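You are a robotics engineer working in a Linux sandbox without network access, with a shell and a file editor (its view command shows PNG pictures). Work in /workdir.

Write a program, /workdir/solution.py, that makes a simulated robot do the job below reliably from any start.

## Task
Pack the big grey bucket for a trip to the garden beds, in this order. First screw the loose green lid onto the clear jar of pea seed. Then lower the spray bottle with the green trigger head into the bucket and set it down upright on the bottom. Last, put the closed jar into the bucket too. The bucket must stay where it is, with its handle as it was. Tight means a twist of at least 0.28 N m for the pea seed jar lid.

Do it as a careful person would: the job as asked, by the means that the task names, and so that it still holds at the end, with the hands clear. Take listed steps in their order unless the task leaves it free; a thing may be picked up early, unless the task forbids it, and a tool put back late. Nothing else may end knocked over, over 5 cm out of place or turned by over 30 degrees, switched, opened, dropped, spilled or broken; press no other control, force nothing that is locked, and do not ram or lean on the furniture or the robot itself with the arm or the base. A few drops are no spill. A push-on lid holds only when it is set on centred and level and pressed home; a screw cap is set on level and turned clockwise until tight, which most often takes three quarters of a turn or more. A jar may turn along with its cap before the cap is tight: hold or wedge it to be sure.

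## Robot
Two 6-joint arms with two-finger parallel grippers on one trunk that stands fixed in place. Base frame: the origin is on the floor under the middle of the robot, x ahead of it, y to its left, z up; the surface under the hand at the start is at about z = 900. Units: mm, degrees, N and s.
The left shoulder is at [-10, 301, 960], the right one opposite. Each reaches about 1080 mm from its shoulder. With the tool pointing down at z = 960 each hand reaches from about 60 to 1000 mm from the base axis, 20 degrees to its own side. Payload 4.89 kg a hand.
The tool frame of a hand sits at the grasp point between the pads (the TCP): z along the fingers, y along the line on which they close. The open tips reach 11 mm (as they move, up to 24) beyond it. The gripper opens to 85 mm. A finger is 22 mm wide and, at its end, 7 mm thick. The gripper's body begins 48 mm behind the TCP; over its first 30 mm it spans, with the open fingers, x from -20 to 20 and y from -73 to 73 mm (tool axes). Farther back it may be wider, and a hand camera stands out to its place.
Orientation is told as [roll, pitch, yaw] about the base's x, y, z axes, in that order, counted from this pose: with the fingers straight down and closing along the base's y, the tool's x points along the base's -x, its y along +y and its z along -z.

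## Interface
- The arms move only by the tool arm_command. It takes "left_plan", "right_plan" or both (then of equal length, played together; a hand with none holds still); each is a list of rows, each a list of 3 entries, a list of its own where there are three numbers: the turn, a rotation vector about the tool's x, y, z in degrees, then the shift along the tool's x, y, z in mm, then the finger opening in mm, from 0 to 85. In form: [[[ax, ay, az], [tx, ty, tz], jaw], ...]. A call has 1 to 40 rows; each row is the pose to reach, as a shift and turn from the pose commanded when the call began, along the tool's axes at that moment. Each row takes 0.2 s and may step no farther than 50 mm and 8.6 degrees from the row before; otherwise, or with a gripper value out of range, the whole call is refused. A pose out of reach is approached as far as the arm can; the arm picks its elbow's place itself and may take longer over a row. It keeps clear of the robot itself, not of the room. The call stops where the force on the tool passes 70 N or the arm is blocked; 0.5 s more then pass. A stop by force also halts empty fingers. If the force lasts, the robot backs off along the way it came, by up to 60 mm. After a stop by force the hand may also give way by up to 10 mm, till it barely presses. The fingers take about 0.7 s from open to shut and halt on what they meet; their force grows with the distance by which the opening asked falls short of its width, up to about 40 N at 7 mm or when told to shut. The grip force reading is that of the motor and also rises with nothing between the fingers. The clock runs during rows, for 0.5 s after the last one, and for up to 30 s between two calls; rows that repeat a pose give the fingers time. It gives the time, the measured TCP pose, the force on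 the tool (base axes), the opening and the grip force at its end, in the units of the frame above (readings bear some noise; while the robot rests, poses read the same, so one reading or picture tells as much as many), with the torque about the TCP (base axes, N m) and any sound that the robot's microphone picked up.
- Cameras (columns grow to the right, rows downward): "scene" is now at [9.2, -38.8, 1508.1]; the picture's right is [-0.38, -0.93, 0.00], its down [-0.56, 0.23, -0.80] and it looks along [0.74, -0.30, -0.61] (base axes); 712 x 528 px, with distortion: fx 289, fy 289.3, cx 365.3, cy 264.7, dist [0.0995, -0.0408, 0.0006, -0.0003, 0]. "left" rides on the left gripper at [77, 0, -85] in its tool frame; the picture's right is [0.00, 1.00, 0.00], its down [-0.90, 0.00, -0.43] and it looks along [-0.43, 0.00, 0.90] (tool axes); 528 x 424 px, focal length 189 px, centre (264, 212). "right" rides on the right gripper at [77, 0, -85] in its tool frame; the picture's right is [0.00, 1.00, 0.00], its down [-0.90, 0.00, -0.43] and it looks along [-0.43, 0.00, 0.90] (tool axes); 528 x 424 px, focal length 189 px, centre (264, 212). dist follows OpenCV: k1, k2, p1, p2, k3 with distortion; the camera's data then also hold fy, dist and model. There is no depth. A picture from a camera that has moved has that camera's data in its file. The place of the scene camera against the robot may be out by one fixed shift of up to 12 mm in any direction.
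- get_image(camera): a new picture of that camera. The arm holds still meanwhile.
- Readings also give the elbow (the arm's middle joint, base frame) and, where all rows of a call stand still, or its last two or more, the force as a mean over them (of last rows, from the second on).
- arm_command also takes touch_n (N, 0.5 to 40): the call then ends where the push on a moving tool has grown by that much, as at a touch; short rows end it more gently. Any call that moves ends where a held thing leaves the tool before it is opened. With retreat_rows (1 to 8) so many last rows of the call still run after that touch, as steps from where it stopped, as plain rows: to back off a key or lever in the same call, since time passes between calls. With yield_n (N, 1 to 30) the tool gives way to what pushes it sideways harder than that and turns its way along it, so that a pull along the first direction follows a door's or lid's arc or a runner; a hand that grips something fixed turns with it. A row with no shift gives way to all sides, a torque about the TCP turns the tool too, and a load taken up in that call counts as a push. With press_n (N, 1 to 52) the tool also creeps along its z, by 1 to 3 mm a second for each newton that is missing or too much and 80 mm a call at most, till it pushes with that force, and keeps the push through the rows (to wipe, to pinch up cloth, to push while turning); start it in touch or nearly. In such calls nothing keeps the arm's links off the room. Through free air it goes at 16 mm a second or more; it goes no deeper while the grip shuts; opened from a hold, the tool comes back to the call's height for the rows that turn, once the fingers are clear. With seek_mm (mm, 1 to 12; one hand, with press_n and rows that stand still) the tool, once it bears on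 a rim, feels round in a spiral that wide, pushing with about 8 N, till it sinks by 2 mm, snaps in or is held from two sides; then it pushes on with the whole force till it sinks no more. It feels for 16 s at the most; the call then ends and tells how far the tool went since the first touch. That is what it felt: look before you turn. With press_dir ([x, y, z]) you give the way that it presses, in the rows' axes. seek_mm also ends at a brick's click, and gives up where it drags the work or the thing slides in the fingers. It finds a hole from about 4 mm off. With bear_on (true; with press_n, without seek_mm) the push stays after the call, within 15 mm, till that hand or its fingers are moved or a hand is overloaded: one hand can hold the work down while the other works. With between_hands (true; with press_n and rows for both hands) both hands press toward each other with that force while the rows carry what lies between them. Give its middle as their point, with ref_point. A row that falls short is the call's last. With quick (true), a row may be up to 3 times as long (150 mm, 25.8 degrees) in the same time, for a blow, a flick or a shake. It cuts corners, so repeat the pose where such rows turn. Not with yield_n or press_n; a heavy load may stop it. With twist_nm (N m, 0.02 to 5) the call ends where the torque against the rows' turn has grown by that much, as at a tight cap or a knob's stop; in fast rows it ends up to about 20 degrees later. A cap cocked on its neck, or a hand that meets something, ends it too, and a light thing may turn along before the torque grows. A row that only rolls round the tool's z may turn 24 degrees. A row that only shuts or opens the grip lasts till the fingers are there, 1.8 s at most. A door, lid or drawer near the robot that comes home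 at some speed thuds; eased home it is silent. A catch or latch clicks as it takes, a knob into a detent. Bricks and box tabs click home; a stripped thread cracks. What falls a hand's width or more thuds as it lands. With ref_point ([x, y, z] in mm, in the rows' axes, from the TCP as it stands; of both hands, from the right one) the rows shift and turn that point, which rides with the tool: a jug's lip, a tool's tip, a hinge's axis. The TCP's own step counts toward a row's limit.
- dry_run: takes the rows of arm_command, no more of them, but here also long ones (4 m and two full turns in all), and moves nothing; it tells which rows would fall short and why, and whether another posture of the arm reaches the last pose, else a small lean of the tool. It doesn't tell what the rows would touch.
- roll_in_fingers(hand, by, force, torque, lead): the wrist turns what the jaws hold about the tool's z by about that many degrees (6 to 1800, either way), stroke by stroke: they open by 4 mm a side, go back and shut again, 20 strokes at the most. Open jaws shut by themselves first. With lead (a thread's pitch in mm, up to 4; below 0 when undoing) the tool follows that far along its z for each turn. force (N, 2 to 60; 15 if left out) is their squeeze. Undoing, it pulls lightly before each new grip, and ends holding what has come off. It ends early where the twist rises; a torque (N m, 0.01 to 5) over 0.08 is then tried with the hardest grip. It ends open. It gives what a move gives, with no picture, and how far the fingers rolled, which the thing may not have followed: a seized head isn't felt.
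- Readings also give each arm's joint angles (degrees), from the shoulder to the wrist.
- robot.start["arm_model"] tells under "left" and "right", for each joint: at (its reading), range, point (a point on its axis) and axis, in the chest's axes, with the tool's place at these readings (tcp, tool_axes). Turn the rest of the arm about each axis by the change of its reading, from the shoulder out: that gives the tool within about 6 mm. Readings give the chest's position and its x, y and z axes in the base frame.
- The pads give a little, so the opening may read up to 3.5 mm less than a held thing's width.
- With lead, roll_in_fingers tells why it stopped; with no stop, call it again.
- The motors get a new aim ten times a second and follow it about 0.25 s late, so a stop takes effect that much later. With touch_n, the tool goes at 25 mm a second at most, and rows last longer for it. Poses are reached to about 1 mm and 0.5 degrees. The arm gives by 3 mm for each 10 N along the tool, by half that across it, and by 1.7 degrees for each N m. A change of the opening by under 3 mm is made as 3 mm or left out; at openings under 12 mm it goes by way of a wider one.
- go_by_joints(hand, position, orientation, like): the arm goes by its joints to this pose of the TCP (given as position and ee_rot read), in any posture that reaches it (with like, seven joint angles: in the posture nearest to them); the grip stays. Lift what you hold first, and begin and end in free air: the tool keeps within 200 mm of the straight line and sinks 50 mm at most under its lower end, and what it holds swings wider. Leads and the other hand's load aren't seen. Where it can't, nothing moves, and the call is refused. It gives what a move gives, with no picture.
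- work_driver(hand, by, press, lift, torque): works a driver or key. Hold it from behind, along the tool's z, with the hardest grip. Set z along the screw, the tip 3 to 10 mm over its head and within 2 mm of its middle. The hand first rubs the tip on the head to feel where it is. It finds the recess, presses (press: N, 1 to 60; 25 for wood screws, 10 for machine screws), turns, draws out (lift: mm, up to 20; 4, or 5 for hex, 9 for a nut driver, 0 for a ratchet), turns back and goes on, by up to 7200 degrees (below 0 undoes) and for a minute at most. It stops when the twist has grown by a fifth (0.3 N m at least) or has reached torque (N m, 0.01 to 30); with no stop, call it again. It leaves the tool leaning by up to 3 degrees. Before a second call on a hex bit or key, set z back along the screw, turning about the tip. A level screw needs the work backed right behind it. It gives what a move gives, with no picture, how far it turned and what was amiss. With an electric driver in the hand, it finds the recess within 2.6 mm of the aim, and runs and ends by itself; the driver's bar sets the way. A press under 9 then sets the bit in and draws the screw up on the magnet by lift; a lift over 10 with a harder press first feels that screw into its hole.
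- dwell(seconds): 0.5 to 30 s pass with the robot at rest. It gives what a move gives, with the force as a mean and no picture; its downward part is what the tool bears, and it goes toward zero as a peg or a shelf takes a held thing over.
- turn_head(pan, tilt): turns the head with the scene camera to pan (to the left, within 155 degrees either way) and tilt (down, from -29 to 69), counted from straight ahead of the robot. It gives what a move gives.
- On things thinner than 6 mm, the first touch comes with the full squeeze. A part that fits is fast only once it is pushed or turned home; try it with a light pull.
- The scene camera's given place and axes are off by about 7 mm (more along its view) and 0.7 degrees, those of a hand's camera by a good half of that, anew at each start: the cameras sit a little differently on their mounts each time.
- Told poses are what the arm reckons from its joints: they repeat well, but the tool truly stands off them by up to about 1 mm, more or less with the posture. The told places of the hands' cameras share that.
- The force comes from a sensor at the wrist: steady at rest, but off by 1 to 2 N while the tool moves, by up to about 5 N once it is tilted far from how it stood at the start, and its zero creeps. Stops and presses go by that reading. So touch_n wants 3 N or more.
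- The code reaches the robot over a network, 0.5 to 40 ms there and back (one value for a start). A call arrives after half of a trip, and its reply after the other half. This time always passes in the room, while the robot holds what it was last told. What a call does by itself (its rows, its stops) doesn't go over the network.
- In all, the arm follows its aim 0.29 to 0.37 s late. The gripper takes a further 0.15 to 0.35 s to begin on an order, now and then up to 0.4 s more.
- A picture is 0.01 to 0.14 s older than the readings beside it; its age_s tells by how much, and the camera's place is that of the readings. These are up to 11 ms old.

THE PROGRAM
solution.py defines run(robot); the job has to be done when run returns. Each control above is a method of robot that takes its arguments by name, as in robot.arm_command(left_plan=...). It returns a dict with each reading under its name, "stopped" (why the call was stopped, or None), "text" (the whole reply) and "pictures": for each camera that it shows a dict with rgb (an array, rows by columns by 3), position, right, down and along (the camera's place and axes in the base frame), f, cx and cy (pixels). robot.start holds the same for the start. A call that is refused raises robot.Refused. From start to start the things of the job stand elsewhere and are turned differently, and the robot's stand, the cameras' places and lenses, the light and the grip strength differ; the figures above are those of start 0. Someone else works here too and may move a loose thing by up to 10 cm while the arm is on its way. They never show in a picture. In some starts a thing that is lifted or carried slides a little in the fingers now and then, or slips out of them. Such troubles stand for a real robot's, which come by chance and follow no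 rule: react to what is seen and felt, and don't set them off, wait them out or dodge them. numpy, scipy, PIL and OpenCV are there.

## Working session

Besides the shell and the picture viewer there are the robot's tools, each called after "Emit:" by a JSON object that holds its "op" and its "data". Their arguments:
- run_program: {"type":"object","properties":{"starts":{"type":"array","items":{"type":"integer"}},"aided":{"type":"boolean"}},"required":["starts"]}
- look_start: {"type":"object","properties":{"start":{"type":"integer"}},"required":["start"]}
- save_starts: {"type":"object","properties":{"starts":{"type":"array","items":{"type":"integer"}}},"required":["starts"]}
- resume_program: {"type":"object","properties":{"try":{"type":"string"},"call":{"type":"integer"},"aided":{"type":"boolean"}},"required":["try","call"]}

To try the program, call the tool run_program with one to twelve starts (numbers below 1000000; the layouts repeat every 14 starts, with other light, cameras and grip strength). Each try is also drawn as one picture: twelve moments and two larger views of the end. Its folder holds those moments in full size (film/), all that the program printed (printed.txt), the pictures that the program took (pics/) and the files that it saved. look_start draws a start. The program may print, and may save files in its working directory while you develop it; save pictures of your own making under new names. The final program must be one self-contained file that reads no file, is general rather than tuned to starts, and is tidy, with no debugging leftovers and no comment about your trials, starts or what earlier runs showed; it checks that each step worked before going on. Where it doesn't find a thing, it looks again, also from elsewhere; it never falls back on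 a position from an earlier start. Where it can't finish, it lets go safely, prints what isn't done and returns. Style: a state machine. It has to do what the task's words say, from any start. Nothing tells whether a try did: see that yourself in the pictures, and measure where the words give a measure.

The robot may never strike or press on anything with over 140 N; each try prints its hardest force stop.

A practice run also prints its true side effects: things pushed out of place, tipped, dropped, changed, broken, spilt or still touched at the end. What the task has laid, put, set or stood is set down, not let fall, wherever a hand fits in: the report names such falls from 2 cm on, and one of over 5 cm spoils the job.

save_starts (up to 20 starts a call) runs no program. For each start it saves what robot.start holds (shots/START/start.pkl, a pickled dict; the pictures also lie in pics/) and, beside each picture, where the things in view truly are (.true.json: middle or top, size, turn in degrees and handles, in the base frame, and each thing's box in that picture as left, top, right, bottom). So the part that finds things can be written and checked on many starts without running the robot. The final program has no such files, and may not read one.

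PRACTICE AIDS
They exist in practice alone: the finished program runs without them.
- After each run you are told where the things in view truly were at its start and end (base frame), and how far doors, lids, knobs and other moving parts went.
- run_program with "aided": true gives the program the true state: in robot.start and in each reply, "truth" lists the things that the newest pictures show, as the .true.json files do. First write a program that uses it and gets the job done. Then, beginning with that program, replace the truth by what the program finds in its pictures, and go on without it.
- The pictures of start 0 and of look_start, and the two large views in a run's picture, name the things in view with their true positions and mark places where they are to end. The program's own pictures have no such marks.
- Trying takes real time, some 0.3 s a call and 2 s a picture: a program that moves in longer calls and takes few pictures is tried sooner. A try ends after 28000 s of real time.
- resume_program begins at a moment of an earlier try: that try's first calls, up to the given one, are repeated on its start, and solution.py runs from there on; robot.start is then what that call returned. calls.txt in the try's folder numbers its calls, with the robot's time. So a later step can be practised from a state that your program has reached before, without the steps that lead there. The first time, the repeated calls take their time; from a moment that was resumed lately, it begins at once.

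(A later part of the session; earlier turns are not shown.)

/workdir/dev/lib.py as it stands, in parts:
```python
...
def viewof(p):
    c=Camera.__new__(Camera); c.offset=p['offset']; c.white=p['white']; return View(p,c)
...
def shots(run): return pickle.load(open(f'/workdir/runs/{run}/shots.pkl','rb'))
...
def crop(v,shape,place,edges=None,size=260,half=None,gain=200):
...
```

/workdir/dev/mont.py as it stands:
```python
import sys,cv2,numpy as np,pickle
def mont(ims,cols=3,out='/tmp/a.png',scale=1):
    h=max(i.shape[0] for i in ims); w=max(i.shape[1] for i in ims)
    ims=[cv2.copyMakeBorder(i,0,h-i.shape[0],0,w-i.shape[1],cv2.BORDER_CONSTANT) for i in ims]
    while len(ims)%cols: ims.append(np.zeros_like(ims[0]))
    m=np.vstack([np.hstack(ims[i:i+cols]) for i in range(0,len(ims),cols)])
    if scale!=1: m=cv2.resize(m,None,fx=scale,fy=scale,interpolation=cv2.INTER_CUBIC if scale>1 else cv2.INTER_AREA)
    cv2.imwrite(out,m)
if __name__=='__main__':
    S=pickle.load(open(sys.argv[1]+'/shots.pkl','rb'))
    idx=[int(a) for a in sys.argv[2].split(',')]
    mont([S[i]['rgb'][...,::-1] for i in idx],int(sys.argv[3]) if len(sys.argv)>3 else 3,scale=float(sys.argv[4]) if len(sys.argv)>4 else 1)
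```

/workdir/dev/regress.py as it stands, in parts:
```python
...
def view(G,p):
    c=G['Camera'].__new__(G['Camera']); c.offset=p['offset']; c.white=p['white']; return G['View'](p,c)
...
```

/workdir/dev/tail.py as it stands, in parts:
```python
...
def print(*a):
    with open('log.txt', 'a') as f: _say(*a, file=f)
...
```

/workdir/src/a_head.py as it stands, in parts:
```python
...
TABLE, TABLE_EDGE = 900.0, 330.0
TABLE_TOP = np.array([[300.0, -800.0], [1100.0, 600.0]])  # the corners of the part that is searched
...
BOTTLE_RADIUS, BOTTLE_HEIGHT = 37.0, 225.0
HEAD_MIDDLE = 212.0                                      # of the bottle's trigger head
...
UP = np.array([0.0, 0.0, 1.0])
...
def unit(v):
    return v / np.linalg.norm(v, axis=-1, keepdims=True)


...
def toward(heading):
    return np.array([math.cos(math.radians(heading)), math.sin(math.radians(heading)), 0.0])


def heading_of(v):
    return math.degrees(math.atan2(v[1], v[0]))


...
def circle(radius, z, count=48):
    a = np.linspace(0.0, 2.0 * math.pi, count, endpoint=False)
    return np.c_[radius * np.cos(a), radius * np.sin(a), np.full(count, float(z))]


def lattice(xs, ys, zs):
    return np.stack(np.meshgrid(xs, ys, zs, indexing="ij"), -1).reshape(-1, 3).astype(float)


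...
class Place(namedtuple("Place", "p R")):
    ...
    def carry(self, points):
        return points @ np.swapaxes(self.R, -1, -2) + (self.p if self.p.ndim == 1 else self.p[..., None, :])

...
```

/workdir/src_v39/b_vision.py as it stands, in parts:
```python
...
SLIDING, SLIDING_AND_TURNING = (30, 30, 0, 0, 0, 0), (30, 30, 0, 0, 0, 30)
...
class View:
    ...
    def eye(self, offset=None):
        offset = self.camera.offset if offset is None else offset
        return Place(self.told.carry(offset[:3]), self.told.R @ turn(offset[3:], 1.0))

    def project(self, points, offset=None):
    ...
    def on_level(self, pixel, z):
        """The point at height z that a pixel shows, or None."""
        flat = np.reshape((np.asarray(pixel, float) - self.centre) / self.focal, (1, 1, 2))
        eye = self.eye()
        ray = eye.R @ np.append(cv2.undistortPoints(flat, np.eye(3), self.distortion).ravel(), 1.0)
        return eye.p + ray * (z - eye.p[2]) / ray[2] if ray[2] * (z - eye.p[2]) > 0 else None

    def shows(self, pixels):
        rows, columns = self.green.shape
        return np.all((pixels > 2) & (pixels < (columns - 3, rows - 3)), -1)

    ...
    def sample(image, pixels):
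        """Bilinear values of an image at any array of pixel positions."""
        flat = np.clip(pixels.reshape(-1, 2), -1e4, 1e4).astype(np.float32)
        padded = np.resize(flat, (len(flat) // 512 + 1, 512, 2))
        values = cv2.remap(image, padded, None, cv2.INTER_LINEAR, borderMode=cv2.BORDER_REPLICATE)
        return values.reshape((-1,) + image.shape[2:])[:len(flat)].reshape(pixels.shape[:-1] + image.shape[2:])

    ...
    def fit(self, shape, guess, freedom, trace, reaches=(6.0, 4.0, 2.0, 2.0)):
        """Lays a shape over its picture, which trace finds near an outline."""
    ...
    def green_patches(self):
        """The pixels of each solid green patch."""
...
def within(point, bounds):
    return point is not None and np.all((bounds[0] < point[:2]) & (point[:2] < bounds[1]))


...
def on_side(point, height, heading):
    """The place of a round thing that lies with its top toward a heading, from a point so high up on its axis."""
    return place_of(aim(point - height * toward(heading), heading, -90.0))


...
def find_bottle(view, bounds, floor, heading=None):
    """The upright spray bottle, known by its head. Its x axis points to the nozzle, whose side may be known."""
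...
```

View /workdir/pics/fb.png

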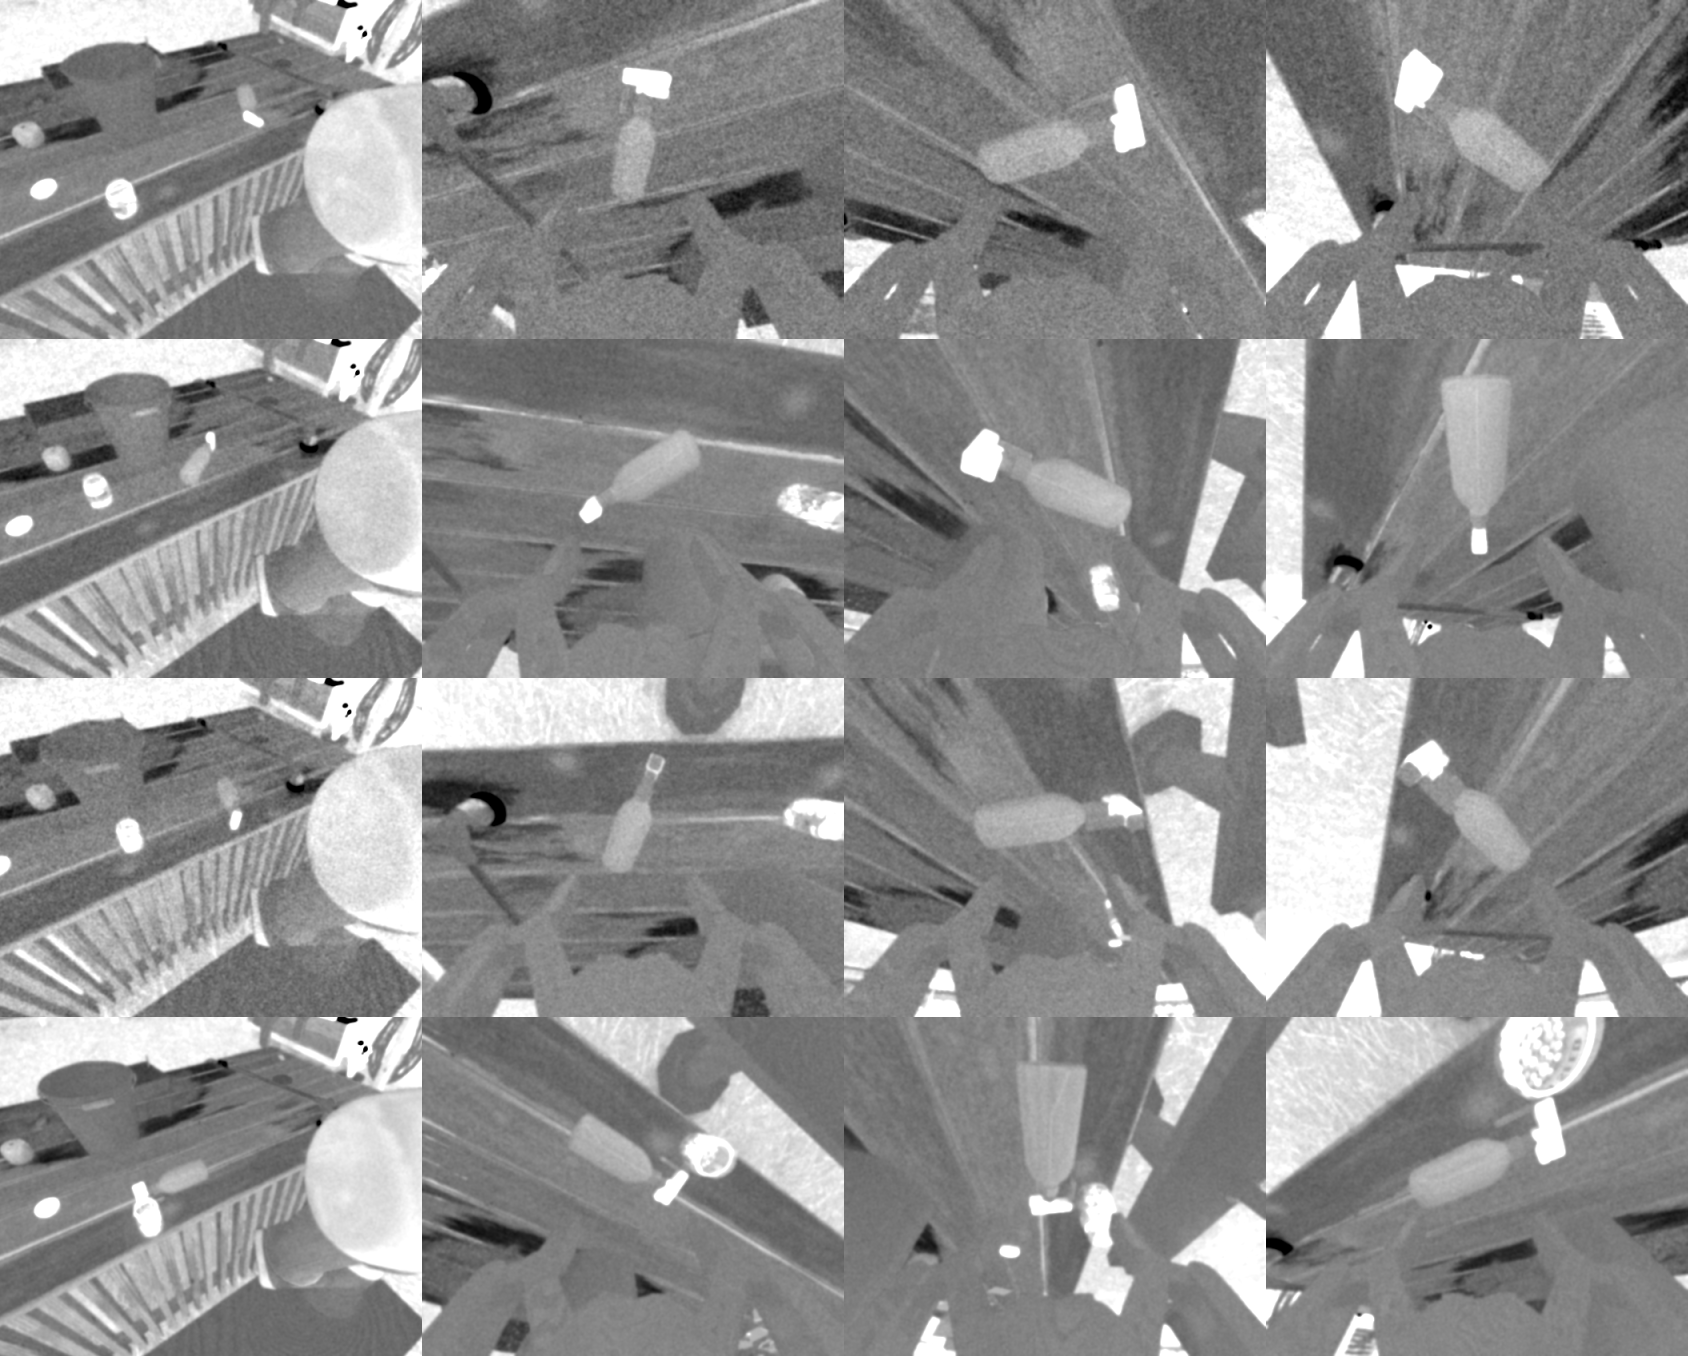

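```bash
cd /workdir && cat > dev/fb2.py <<'E'
exec(open('/workdir/dev/lib.py').read())
TINT = np.array([-0.5, 1.0, -0.5], np.float32)
BODY_SHAPE = [np.r_[circle(BOTTLE_RADIUS - 2, 0.0), circle(BOTTLE_RADIUS, 3.0), circle(BOTTLE_RADIUS, 118.0), circle(32.0, 138.0), circle(15.0, 162.0)]]
def find_fallen_bottle(view, bounds, floor, heading=None):
    tint = np.clip(cv2.GaussianBlur(view.rgb @ TINT, (0, 0), 1.2), -0.01, 0.025)
    headings = np.arange(0.0, 360.0, 3.0)
    axes = np.array([toward(h) for h in headings])
    sightings = []
    for patch in view.green_patches():
        head = view.on_level(patch.mean(0), floor + BOTTLE_RADIUS)
        if within(head, bounds):
            heads = head + lattice(*[range(-20, 21, 4)] * 2, [0])[:, None]
            feet = heads - HEAD_MIDDLE * axes
            sides = unit(np.cross(axes, heads - view.eye().p))[:, :, None]
            spine = feet[:, :, None] + np.arange(10.0, 121.0, 10.0)[:, None] * axes[:, None]
            def along(offset):
                pixels = view.project(spine + offset * sides)
                return view.sample(tint, pixels) * view.shows(pixels)
            steps = [(along(side * 31.0) + along(side * 15.0)) / 2 - along(side * 43.0) for side in (-1, 1)]
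            scores = np.minimum(*[step.mean(-1) for step in steps])
            i, j = np.unravel_index(np.argmax(scores), scores.shape)
            guess = on_side(feet[i, j], 0.0, headings[j])
            s = view.fit(BODY_SHAPE, guess, SLIDING_AND_TURNING, view.plain_edges, (5.0, 3.0, 2.0))
            sightings.append((scores[i, j], guess, s))
    return sorted(sightings, key=lambda s: -s[0])
if __name__=='__main__':
  ims=[]
  for s in (0,2,7,8):
    S=shots(f'040_start{s}'); t=S[-1]['truth'].get('bottle')
    for p in S[-6:]:
        v=viewof(p); t0=time.time(); R=find_fallen_bottle(v,TABLE_TOP,TABLE)
        def d(P): return np.r_[P.carry(65*UP)[:2],heading_of(P.R[:,2])]
        print(s,p['cam'],f'{time.time()-t0:.1f}s',t['centre'],*[f'| {r[0]*1000:.1f} {d(r[1])} {d(r[2].place)} {r[2].support:.2f}' for r in R[:1]], [(round(r[0]*1000,1),round(r[2].support,2)) for r in R[1:]])
        if R: ims.append(crop(v,BODY_SHAPE,R[0][2].place,R[0][2].edges,size=280))
  mont(ims,6,'pics/fb.png')
E
python3 dev/fb2.py
```

```text
0 scene 0.7s [621.0, -579.0, 932.0] | 16.3 [ 648.4 -599.2  153. ] [ 648.9 -595.8  153. ] 0.81 [(np.float32(16.3), np.float64(0.81)), (np.float32(11.0), np.float64(0.08)), (np.float32(10.9), np.float64(0.45)), (np.float32(10.8), np.float64(0.44)), (np.float32(10.8), np.float64(0.27))]
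0 scene 0.7s [621.0, -579.0, 932.0] | 17.8 [ 651.6 -598.6  153. ] [ 645.7 -594.3  153.9] 0.76 [(np.float32(17.8), np.float64(0.76)), (np.float32(11.6), np.float64(0.43)), (np.float32(11.5), np.float64(0.4)), (np.float32(11.3), np.float64(0.26)), (np.float32(9.4), np.float64(0.12)), (np.float32(9.0), np.float64(0.09))]
0 right 0.2s [621.0, -579.0, 932.0] | 17.5 [ 678.9 -598.2  156. ] [ 673.8 -595.6  153.8] 0.69 [(np.float32(17.3), np.float64(0.68))]
0 right 0.3s [621.0, -579.0, 932.0] | 18.3 [ 688.  -601.9  156. ] [ 686.5 -602.3  153.6] 0.59 [(np.float32(18.3), np.float64(0.75)), (np.float32(7.0), np.float64(0.1))]
0 right 0.2s [621.0, -579.0, 932.0] | 20.9 [ 665.5 -592.7  153. ] [ 665.3 -591.6  153.2] 0.64 [(np.float32(20.8), np.float64(0.68))]
0 right 0.2s [621.0, -579.0, 932.0] | 18.5 [ 654.3 -583.8  153. ] [ 654.5 -586.5  153.5] 0.53 [(np.float32(18.4), np.float64(0.52))]
2 scene 0.5s [632.0, -350.0, 938.0] | 19.4 [ 608.5 -329.7  -48. ] [ 601.6 -326.4  -49.7] 0.74 [(np.float32(19.3), np.float64(0.76)), (np.float32(9.3), np.float64(0.26)), (np.float32(5.2), np.float64(0.31)), (np.float32(5.2), np.float64(0.3))]
2 scene 0.5s [632.0, -350.0, 938.0] | 18.5 [ 600.9 -323.9  -48. ] [ 597.2 -323.5  -49.8] 0.80 [(np.float32(18.3), np.float64(0.82)), (np.float32(10.6), np.float64(0.22)), (np.float32(5.9), np.float64(0.31)), (np.float32(5.9), np.float64(0.31))]
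2 right 0.8s [632.0, -350.0, 938.0] | 15.4 [ 598.9 -307.7  -48. ] [ 601.2 -308.6  -50.5] 0.79 [(np.float32(15.3), np.float64(0.79)), (np.float32(9.1), np.float64(0.57)), (np.float32(8.0), np.float64(0.31)), (np.float32(7.8), np.float64(0.61)), (np.float32(7.6), np.float64(0.54)), (np.float32(6.5), np.float64(0.26)), (np.float32(5.2), np.float64(0.2))]
2 right 0.4s [632.0, -350.0, 938.0] | 19.0 [ 592.7 -295.1  -48. ] [ 598.6 -303.2  -48.6] 0.76 [(np.float32(18.9), np.float64(0.75)), (np.float32(16.9), np.float64(0.56)), (np.float32(16.7), np.float64(0.56))]
2 right 0.2s [632.0, -350.0, 938.0] | 15.9 [ 622.8 -337.3  -54. ] [ 620.6 -335.7  -52.5] 0.51 [(np.float32(15.9), np.float64(0.51))]
2 right 0.2s [632.0, -350.0, 938.0] | 17.0 [ 610.  -318.1  -48. ] [ 608.9 -318.1  -50.2] 0.61 [(np.float32(16.8), np.float64(0.59))]
7 scene 0.5s [534.0, -433.0, 947.0] | 12.8 [ 595.8 -462.4  159. ] [ 591.2 -458.1  156.2] 0.83 [(np.float32(12.8), np.float64(0.15)), (np.float32(6.0), np.float64(0.27)), (np.float32(5.9), np.float64(0.26)), (np.float32(5.2), np.float64(0.43))]
7 scene 0.7s [534.0, -433.0, 947.0] | 14.2 [ 326.8 -305.4  -36. ] [ 321.  -302.7  -37.1] 0.14 [(np.float32(14.2), np.float64(0.12)), (np.float32(9.7), np.float64(0.46)), (np.float32(5.6), np.float64(0.41)), (np.float32(5.4), np.float64(0.48)), (np.float32(5.4), np.float64(0.34)), (np.float32(5.4), np.float64(0.31))]
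7 right 0.2s [534.0, -433.0, 947.0] | 10.6 [ 526.6 -146.3   81. ] [ 527.6 -155.9   84.4] 0.55 [(np.float32(5.4), np.float64(0.16))]
7 right 0.5s [534.0, -433.0, 947.0] | 16.6 [ 577.8 -448.4  159. ] [ 576.  -450.   157.4] 0.62 [(np.float32(16.3), np.float64(0.61)), (np.float32(11.6), np.float64(0.56)), (np.float32(7.6), np.float64(0.47)), (np.float32(7.4), np.float64(0.44))]
7 right 0.3s [534.0, -433.0, 947.0] | 16.2 [ 559.2 -443.   153. ] [ 564.8 -445.1  157.4] 0.57 [(np.float32(16.0), np.float64(0.56)), (np.float32(16.0), np.float64(0.58))]
7 right 0.4s [534.0, -433.0, 947.0] | 17.7 [ 570.7 -447.5  159. ] [ 575.3 -449.3  157.8] 0.57 [(np.float32(17.5), np.float64(0.59)), (np.float32(17.3), np.float64(0.74)), (np.float32(17.2), np.float64(0.56))]
8 scene 0.5s [468.0, -163.0, 935.0] | 16.1 [ 477.3 -207.4   96. ] [ 476.  -215.1   92.2] 0.80 [(np.float32(15.9), np.float64(0.79)), (np.float32(13.9), np.float64(0.7)), (np.float32(5.0), np.float64(0.3)), (np.float32(5.0), np.float64(0.27))]
8 scene 0.4s [468.0, -163.0, 935.0] | 16.4 [ 468.5 -213.9   93. ] [ 466.3 -214.5   91.7] 0.82 [(np.float32(16.4), np.float64(0.83)), (np.float32(15.3), np.float64(0.68)), (np.float32(4.8), np.float64(0.4)), (np.float32(4.7), np.float64(0.41))]
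8 right 0.3s [468.0, -163.0, 935.0] | 16.1 [ 477.8 -209.    90. ] [ 477.  -207.8   87.9] 0.54 [(np.float32(16.0), np.float64(0.54)), (np.float32(8.7), np.float64(0.26)), (np.float32(8.4), np.float64(0.29))]
8 right 0.5s [468.0, -163.0, 935.0] | 22.5 [342.3 134.7 -78. ] [338.7 144.1 -81.3] 0.25 [(np.float32(22.3), np.float64(0.24)), (np.float32(21.0), np.float64(0.33)), (np.float32(14.9), np.float64(0.57)), (np.float32(14.5), np.float64(0.6)), (np.float32(9.3), np.float64(0.31)), (np.float32(9.3), np.float64(0.32))]
8 right 0.3s [468.0, -163.0, 935.0] | 17.6 [ 476.6 -193.    93. ] [ 475.9 -189.5   94.4] 0.41 [(np.float32(17.5), np.float64(0.41)), (np.float32(17.1), 0.0), (np.float32(17.0), 0.0), (np.float32(13.2), np.float64(0.08))]
8 right 0.6s [468.0, -163.0, 935.0] | 16.9 [ 474.8 -199.6   90. ] [ 476.9 -197.9   88.5] 0.52 [(np.float32(16.8), np.float64(0.38)), (np.float32(11.7), np.float64(0.09)), (np.float32(10.5), np.float64(0.36)), (np.float32(9.9), np.float64(0.16)), (np.float32(9.0), np.float64(0.09)), (np.float32(8.4), np.float64(0.25)), (np.float32(7.3), np.float64(0.12))]
```

View /workdir/pics/fb.png

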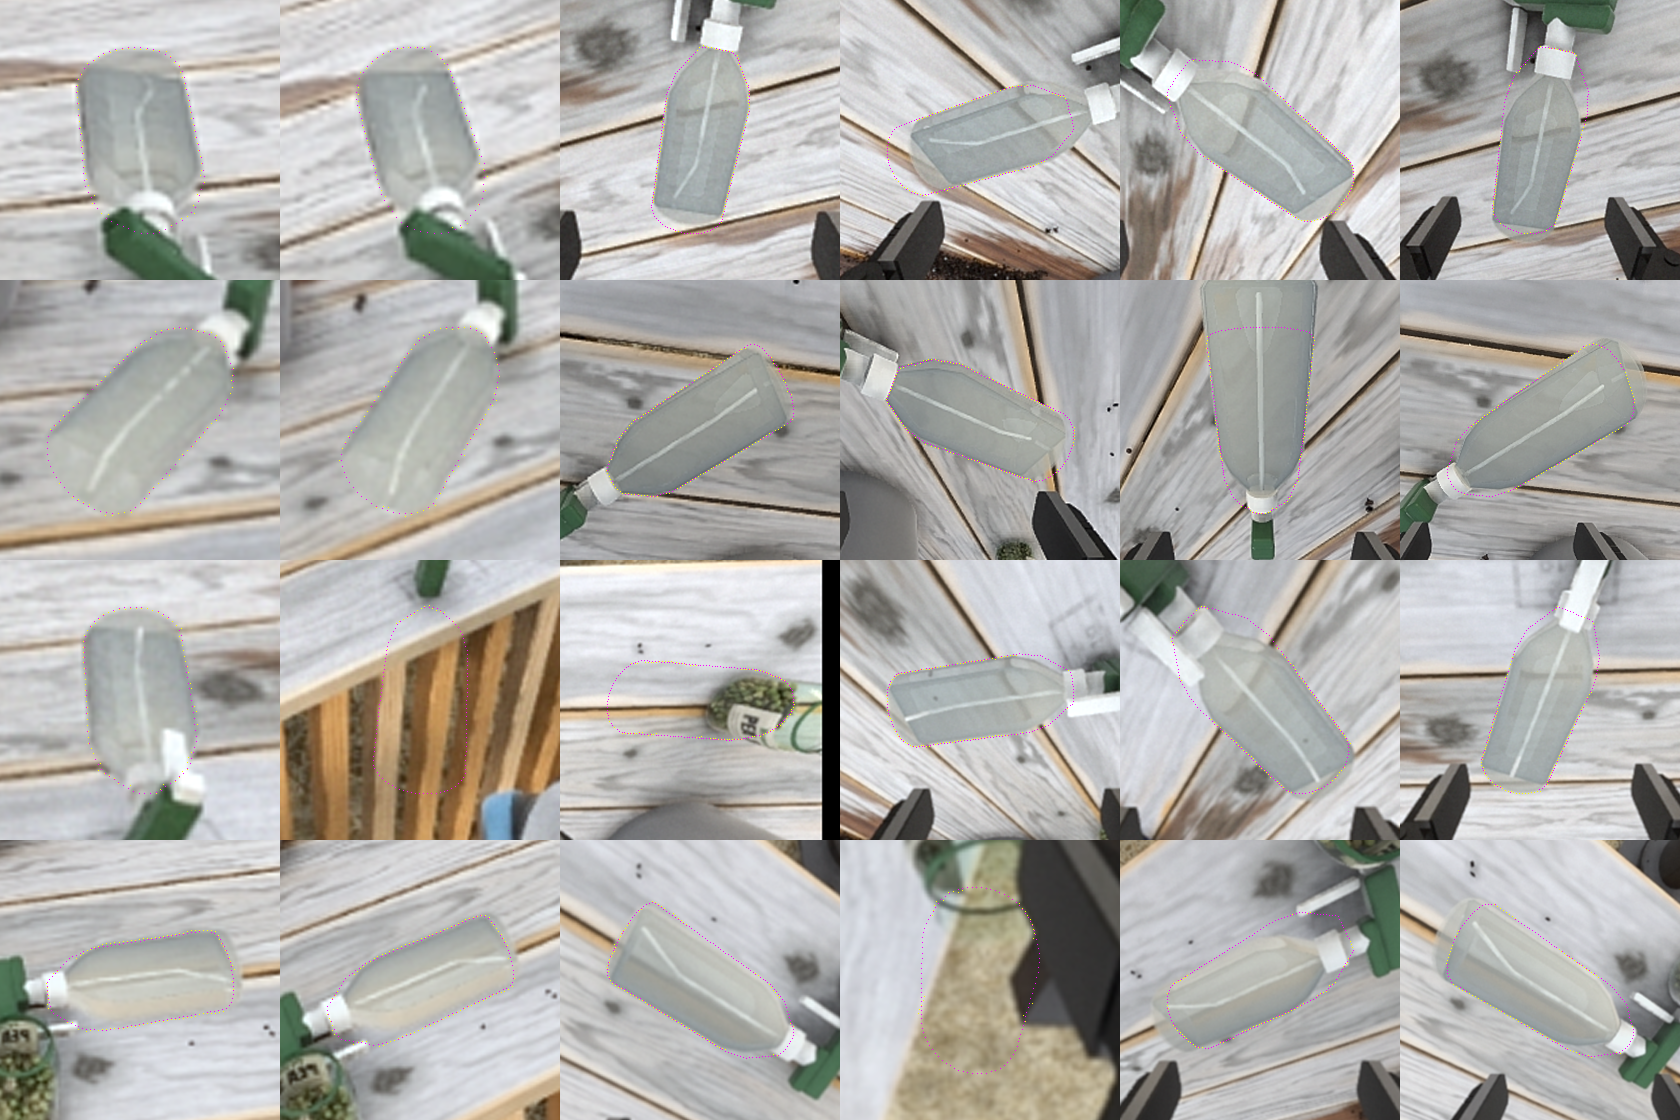

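```bash
cd /workdir && cat > dev/fb2.py <<'E'
exec(open('/workdir/dev/lib.py').read())
TINT = np.array([-0.5, 1.0, -0.5], np.float32)
PROFILE = [(0.0, BOTTLE_RADIUS), (112.0, BOTTLE_RADIUS), (136.0, 30.0), (160.0, 14.0)]
BODY_SHAPE = [np.concatenate([circle(radius, z) for z, radius in PROFILE])]
def plan_view(view, image, bounds, z, step):
    xs, ys = (np.arange(low, high, step) for low, high in bounds.T)
    pixels = view.project(lattice(xs, ys, [z]))
    return xs, ys, (view.sample(image, pixels) * view.shows(pixels)).reshape(len(xs), len(ys))
def find_fallen_bottle(view, bounds, floor, heading=None):
    tint = cv2.GaussianBlur(view.rgb @ TINT, (0, 0), 1.2)
    faint = np.minimum(tint, 0.06 - tint).clip(-0.005, 0.02) * (np.ptp(view.smooth, axis=2) < 0.15)
    xs, ys, plan = plan_view(view, faint, bounds, floor + BOTTLE_RADIUS, 3.0)
    _, _, green = plan_view(view, view.green.clip(0.0, 0.2), bounds, floor + BOTTLE_RADIUS, 3.0)
    x, y = np.mgrid[-75:76, -75:76] * 3.0
    best = []
    for h in range(0, 360, 5):
        c, s, _ = toward(h)
        along, aside = c * x + s * y, np.abs(c * y - s * x)
        off = np.maximum(aside - np.interp(along, *zip(*PROFILE)), np.abs(along - 80.0) - 80.0)
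        body, around, head = (m / m.sum() for m in (off < -2.0, (2.0 < off) & (off < 16.0), np.hypot(along - HEAD_MIDDLE, aside) < 15.0))
        a = cv2.filter2D(plan, -1, body - around, borderType=cv2.BORDER_CONSTANT); g = cv2.filter2D(green, -1, head, borderType=cv2.BORDER_CONSTANT)
        score = a + 0.015 * g
        i, j = np.unravel_index(score.argmax(), score.shape)
        best.append((score[i, j], xs[i], ys[j], h, a[i, j], g[i, j]))
    sc, x, y, h, a, g = max(best)
    guess = on_side(np.array([x, y, floor + BOTTLE_RADIUS]), 0.0, h)
    v = copy.copy(view); v.green = 8.0 * faint
    return (sc, a, g), guess, v.fit(BODY_SHAPE, guess, SLIDING_AND_TURNING, v.green_edges)
if __name__=='__main__':
  ims=[]
  for s in (0,2,7,8):
    S=shots(f'040_start{s}'); t=S[-1]['truth'].get('bottle')
    for p in S[-6:]:
        v=viewof(p); t0=time.time(); r=find_fallen_bottle(v,TABLE_TOP,TABLE)
        def d(P): return np.r_[P.carry(65*UP)[:2],heading_of(P.R[:,2])]
        print(s,p['cam'],f'{time.time()-t0:.1f}s',t['centre'],f'| {np.array(r[0])*1000} {d(r[1])} {d(r[2].place)} {r[2].support:.2f}')
        ims.append(crop(v,BODY_SHAPE,r[2].place,r[2].edges,size=280))
  mont(ims,6,'pics/fb.png')
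E
python3 dev/fb2.py
```

```text
0 scene 0.7s [621.0, -579.0, 932.0] | [ 17.4  14.5 199.3] [ 654.7 -599.5  150. ] [ 645.6 -593.9  152.5] 0.62
0 scene 0.6s [621.0, -579.0, 932.0] | [ 17.6  14.6 198.9] [ 657.7 -602.5  150. ] [ 643.2 -592.8  153.3] 0.71
0 right 0.6s [621.0, -579.0, 932.0] | [ 17.9  15.3 174.2] [ 673.1 -595.5  155. ] [ 671.9 -594.6  153. ] 0.59
0 right 0.6s [621.0, -579.0, 932.0] | [ 15.8  13.1 183.5] [ 673.1 -589.5  155. ] [ 663.4 -591.8  154.9] 0.36
0 right 0.6s [621.0, -579.0, 932.0] | [ 17.7  14.8 198.7] [ 669.7 -596.5  150. ] [ 669.1 -594.5  152.8] 0.38
0 right 0.6s [621.0, -579.0, 932.0] | [ 17.3  14.5 186. ] [ 670.1 -592.5  155. ] [ 671.1 -593.6  154. ] 0.36
2 scene 0.7s [632.0, -350.0, 938.0] | [ 15.6  12.9 179. ] [ 623.8 -345.8  -50. ] [ 601.  -326.1  -49. ] 0.80
2 scene 0.6s [632.0, -350.0, 938.0] | [ 15.1  12.3 187.6] [ 628. -357.  -45.] [ 598.  -324.6  -50.1] 0.79
2 right 0.6s [632.0, -350.0, 938.0] | [ 16.7  14.6 141.1] [ 602.8 -309.8  -50. ] [ 602.2 -310.   -50.8] 0.41
2 right 0.6s [632.0, -350.0, 938.0] | [ 15.2  12.2 199.9] [ 605.8 -306.8  -50. ] [ 605.6 -311.3  -49.4] 0.51
2 right 0.6s [632.0, -350.0, 938.0] | [ 16.4  14.  159.4] [ 614.8 -330.8  -50. ] [ 607.5 -319.6  -52.4] 0.43
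2 right 0.7s [632.0, -350.0, 938.0] | [ 16.5  13.7 190.7] [ 611.8 -318.8  -50. ] [ 603.3 -312.   -50.8] 0.48
7 scene 0.6s [534.0, -433.0, 947.0] | [ 14.1  11.4 179.6] [ 574.1 -454.5  155. ] [ 587.  -457.   157.6] 0.40
7 scene 0.6s [534.0, -433.0, 947.0] | [ 14.2  11.5 181.4] [ 607.9 -468.8  160. ] [ 589.6 -459.9  158.2] 0.54
7 right 0.6s [534.0, -433.0, 947.0] | [16.1 15.9 11.5] [ 586.9 -450.8  160. ] [ 579.6 -450.7  157.5] 0.63
7 right 0.6s [534.0, -433.0, 947.0] | [ 15.8  13.7 143.5] [ 580.9 -444.8  160. ] [ 580.7 -453.   156.5] 0.44
7 right 0.7s [534.0, -433.0, 947.0] | [ 16.6  14.3 155. ] [ 580.1 -454.5  155. ] [ 580.  -452.1  156.8] 0.40
7 right 0.6s [534.0, -433.0, 947.0] | [15.8 15.4 25.3] [ 583.9 -450.8  160. ] [ 580.8 -451.2  158.1] 0.49
8 scene 0.6s [468.0, -163.0, 935.0] | [ 16.4  13.5 193.5] [ 474. -228.   90.] [ 478.5 -224.6   89. ] 0.73
8 scene 0.6s [468.0, -163.0, 935.0] | [ 16.5  13.6 192.9] [ 465. -228.   90.] [ 468.5 -221.5   89.5] 0.71
8 right 0.6s [468.0, -163.0, 935.0] | [ 21.   18.5 168.7] [ 477. -213.   90.] [ 480.4 -207.2   89.6] 0.41
8 right 0.6s [468.0, -163.0, 935.0] | [ 19.5  17.1 165.7] [ 477. -207.   90.] [ 478.6 -207.    90.1] 0.44
8 right 0.6s [468.0, -163.0, 935.0] | [ 18.2  15.3 192.4] [ 477. -210.   90.] [ 478.9 -213.    91.1] 0.41
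8 right 0.6s [468.0, -163.0, 935.0] | [ 20.   17.5 164.5] [ 477. -213.   90.] [ 477.7 -212.5   90.2] 0.40
```

View /workdir/pics/fb.png

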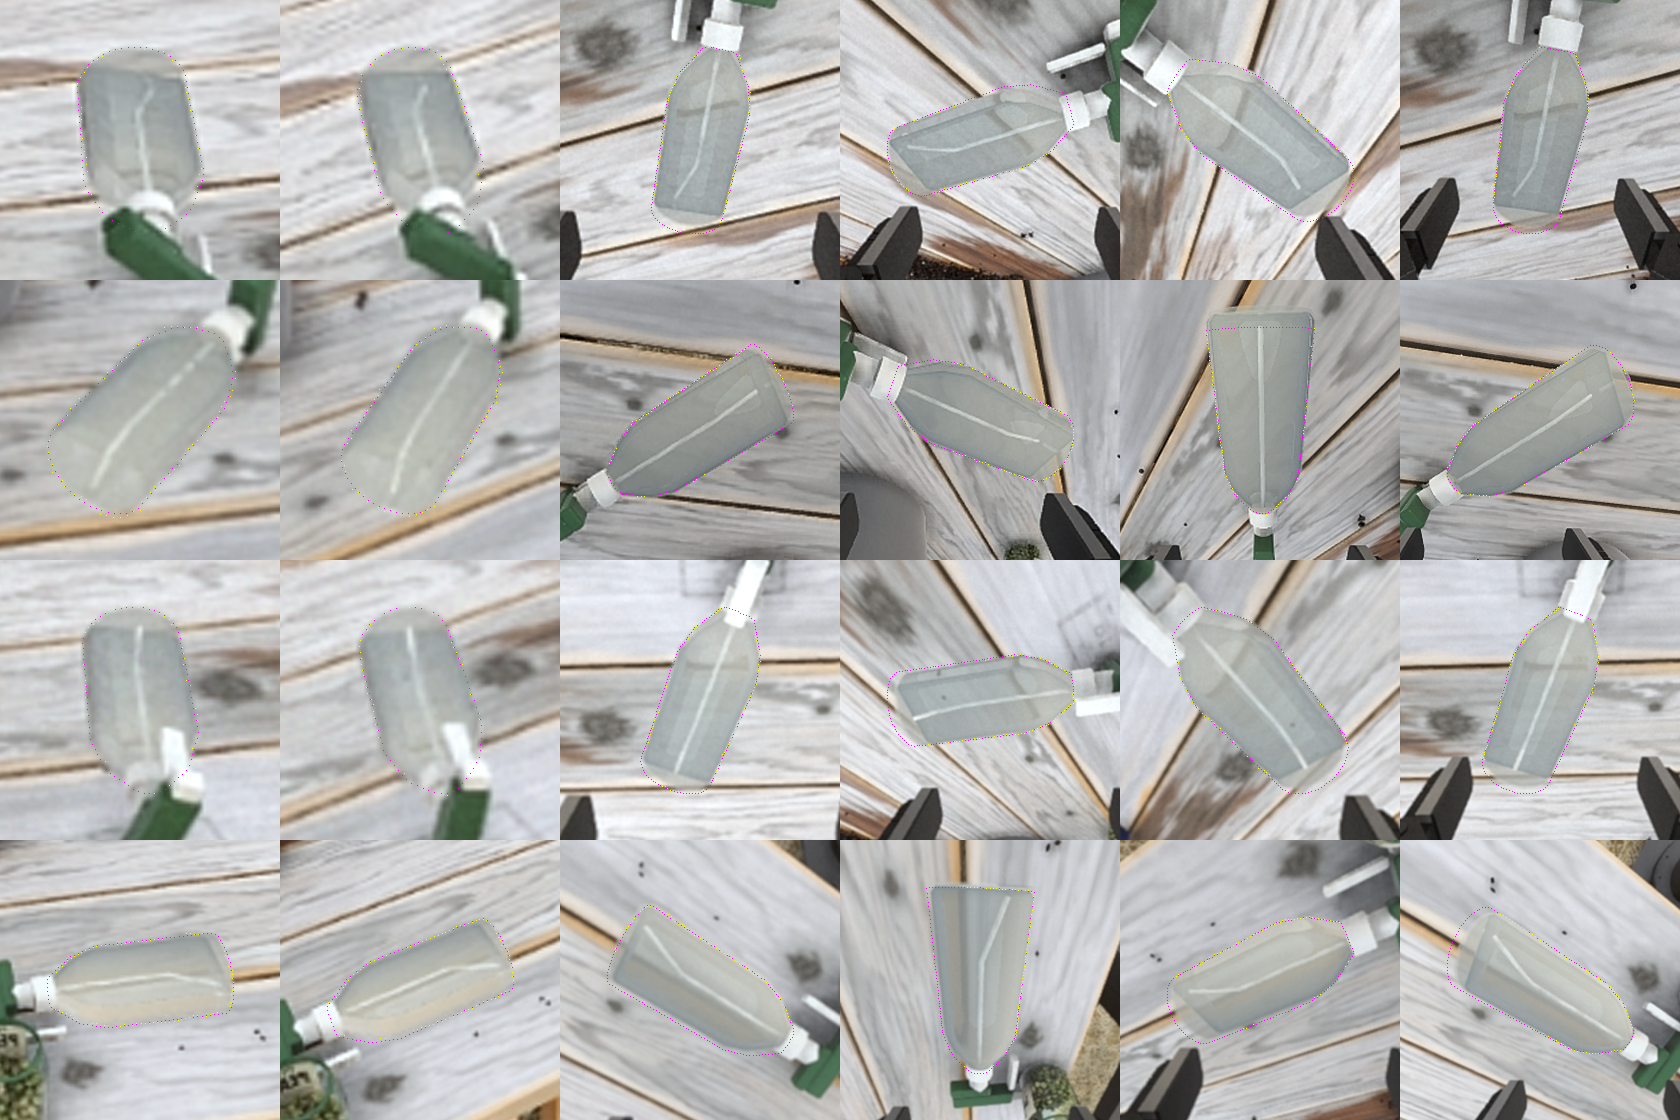

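```bash
cd /workdir && cat > dev/fb3.py <<'E'
__name__='x'
exec(open('/workdir/dev/fb2.py').read())
V=[]
for s in (0,2,7,8):
    S=shots(f'040_start{s}')
    for p in S[-6:]:
        v=viewof(p); u=find_bottle(v,TABLE_TOP,TABLE); print(s,p['cam'],'upright on lying',u and round(u.support,2),end='; ')
        if p['cam']!='scene':
            r=find_fallen_bottle(v,TABLE_TOP,TABLE); V.append((s,r[2].view,r[1]))
    print()
for R,z1,(z2,r2),(z3,r3) in [(37,112,(136,30),(160,14)),(36,112,(136,29),(158,14)),(35,112,(136,28),(158,14)),(36,118,(140,28),(160,14)),(36,108,(132,29),(156,14)),(36,105,(128,31),(156,15)),(35.5,112,(132,29),(155,14)),(36,115,(135,29),(155,15))]:
    sh=[np.r_[circle(R-2,0),circle(R,3),circle(R,z1),circle(r2,z2),circle(r3,z3)]]
    F=[(s,v.fit(sh,g,SLIDING_AND_TURNING,v.green_edges,(8,6,4,2,2))) for s,v,g in V]
    sd=[np.std([f.place.carry(65*UP)[:2] for t,f in F if t==s],0).round(1).tolist() for s in (0,2,7,8)]
    print(R,z1,z2,r2,z3,r3,round(np.mean([f.support for s,f in F]),3),round(min([f.support for s,f in F]),2),sd)
out=[]
for run in ['040_start4','040_start5','040_start6','040_start9','038_start187','031_start160']:
    for p in shots(run):
        t=p['truth'].get('bottle')
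        if t and t['tilt']<5 and not (p['load'] and p['load'][0]) and t['foot_top_z'][0]<902:
            v=viewof(p); r=find_fallen_bottle(v,TABLE_TOP,TABLE); u=find_bottle(v,TABLE_TOP,TABLE)
            out.append((round(r[0][0]*1000,1),round(r[0][2]*1000),round(float(r[2].support),2),u and round(float(u.support),2),p['cam']))
for o in sorted(out,key=lambda o:-o[0])[:40]: print(o)
print(len(out))
E
python3 dev/fb3.py
```

```text
0 scene upright on lying None; 0 scene upright on lying None; 0 right upright on lying None; 0 right upright on lying None; 0 right upright on lying None; 0 right upright on lying None; 
2 scene upright on lying None; 2 scene upright on lying None; 2 right upright on lying None; 2 right upright on lying None; 2 right upright on lying None; 2 right upright on lying None; 
7 scene upright on lying 0.57; 7 scene upright on lying None; 7 right upright on lying None; 7 right upright on lying None; 7 right upright on lying None; 7 right upright on lying None; 
8 scene upright on lying 0.51; 8 scene upright on lying None; 8 right upright on lying None; 8 right upright on lying None; 8 right upright on lying None; 8 right upright on lying None; 
37 112 136 30 160 14 0.463 0.34 [[2.6, 0.8], [2.0, 3.9], [0.3, 0.7], [0.8, 2.0]]
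36 112 136 29 158 14 0.559 0.35 [[1.4, 0.4], [2.5, 4.7], [0.9, 0.3], [0.6, 1.5]]
35 112 136 28 158 14 0.462 0.29 [[0.9, 0.6], [3.4, 6.8], [0.9, 0.7], [0.6, 1.3]]
36 118 140 28 160 14 0.516 0.26 [[2.7, 0.9], [2.1, 3.8], [1.3, 0.5], [0.6, 2.5]]
36 108 132 29 156 14 0.552 0.34 [[1.0, 0.1], [3.1, 6.5], [0.4, 0.3], [0.5, 0.6]]
36 105 128 31 156 15 0.534 0.32 [[0.7, 0.2], [3.2, 6.4], [0.8, 0.2], [0.4, 0.8]]
35.5 112 132 29 155 14 0.54 0.31 [[0.8, 0.3], [2.2, 5.2], [0.3, 0.4], [0.5, 0.5]]
36 115 135 29 155 15 0.571 0.29 [[1.2, 0.3], [2.8, 4.6], [0.5, 0.3], [0.6, 1.1]]
(np.float32(18.9), 182, 0.31, 0.82, 'right')
(np.float32(17.9), 195, 0.58, 0.99, 'scene')
(np.float32(17.8), 195, 0.38, 0.99, 'scene')
(np.float32(17.8), 194, 0.57, 0.99, 'scene')
(np.float32(17.7), 199, 0.32, 0.85, 'right')
(np.float32(17.6), 195, 0.56, 0.99, 'scene')
(np.float32(17.6), 195, 0.54, 0.99, 'scene')
(np.float32(17.5), 199, 0.59, 0.99, 'scene')
(np.float32(17.4), 188, 0.25, 0.82, 'right')
(np.float32(17.4), 195, 0.58, 0.99, 'scene')
(np.float32(17.4), 196, 0.54, 0.98, 'scene')
(np.float32(17.4), 196, 0.58, 0.98, 'scene')
(np.float32(17.3), 200, 0.59, 0.99, 'scene')
(np.float32(17.3), 200, 0.27, 0.84, 'right')
(np.float32(17.2), 200, 0.44, 0.99, 'scene')
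(np.float32(17.2), 199, 0.28, 0.84, 'right')
(np.float32(17.0), 199, 0.28, 0.84, 'right')
(np.float32(16.9), 200, 0.47, 0.99, 'scene')
(np.float32(16.8), 199, 0.23, 0.97, 'right')
(np.float32(16.7), 200, 0.15, 0.94, 'right')
(np.float32(16.5), 194, 0.37, 0.99, 'scene')
(np.float32(16.4), 186, 0.29, 0.99, 'scene')
(np.float32(16.3), 200, 0.33, 0.99, 'scene')
(np.float32(16.3), 193, 0.12, 0.98, 'right')
(np.float32(16.2), 0, 0.43, 0.94, 'scene')
(np.float32(16.2), 197, 0.11, 0.92, 'right')
(np.float32(16.2), 0, 0.55, 1.0, 'scene')
(np.float32(16.2), 184, 0.1, 0.98, 'right')
(np.float32(16.1), 0, 0.49, 0.78, 'scene')
(np.float32(16.1), 197, 0.2, 0.99, 'scene')
(np.float32(16.1), 0, 0.42, 0.92, 'scene')
(np.float32(16.1), 186, 0.39, 0.99, 'scene')
(np.float32(16.1), 192, 0.11, 0.98, 'right')
(np.float32(16.0), 200, 0.14, 0.96, 'right')
(np.float32(15.9), 195, 0.3, 0.99, 'scene')
(np.float32(15.9), 164, 0.35, 0.99, 'scene')
(np.float32(15.8), 189, 0.22, 0.59, 'right')
(np.float32(15.8), 200, 0.13, 0.82, 'right')
(np.float32(15.8), 194, 0.35, 0.99, 'scene')
(np.float32(15.6), 0, 0.45, 0.85, 'scene')
141
```

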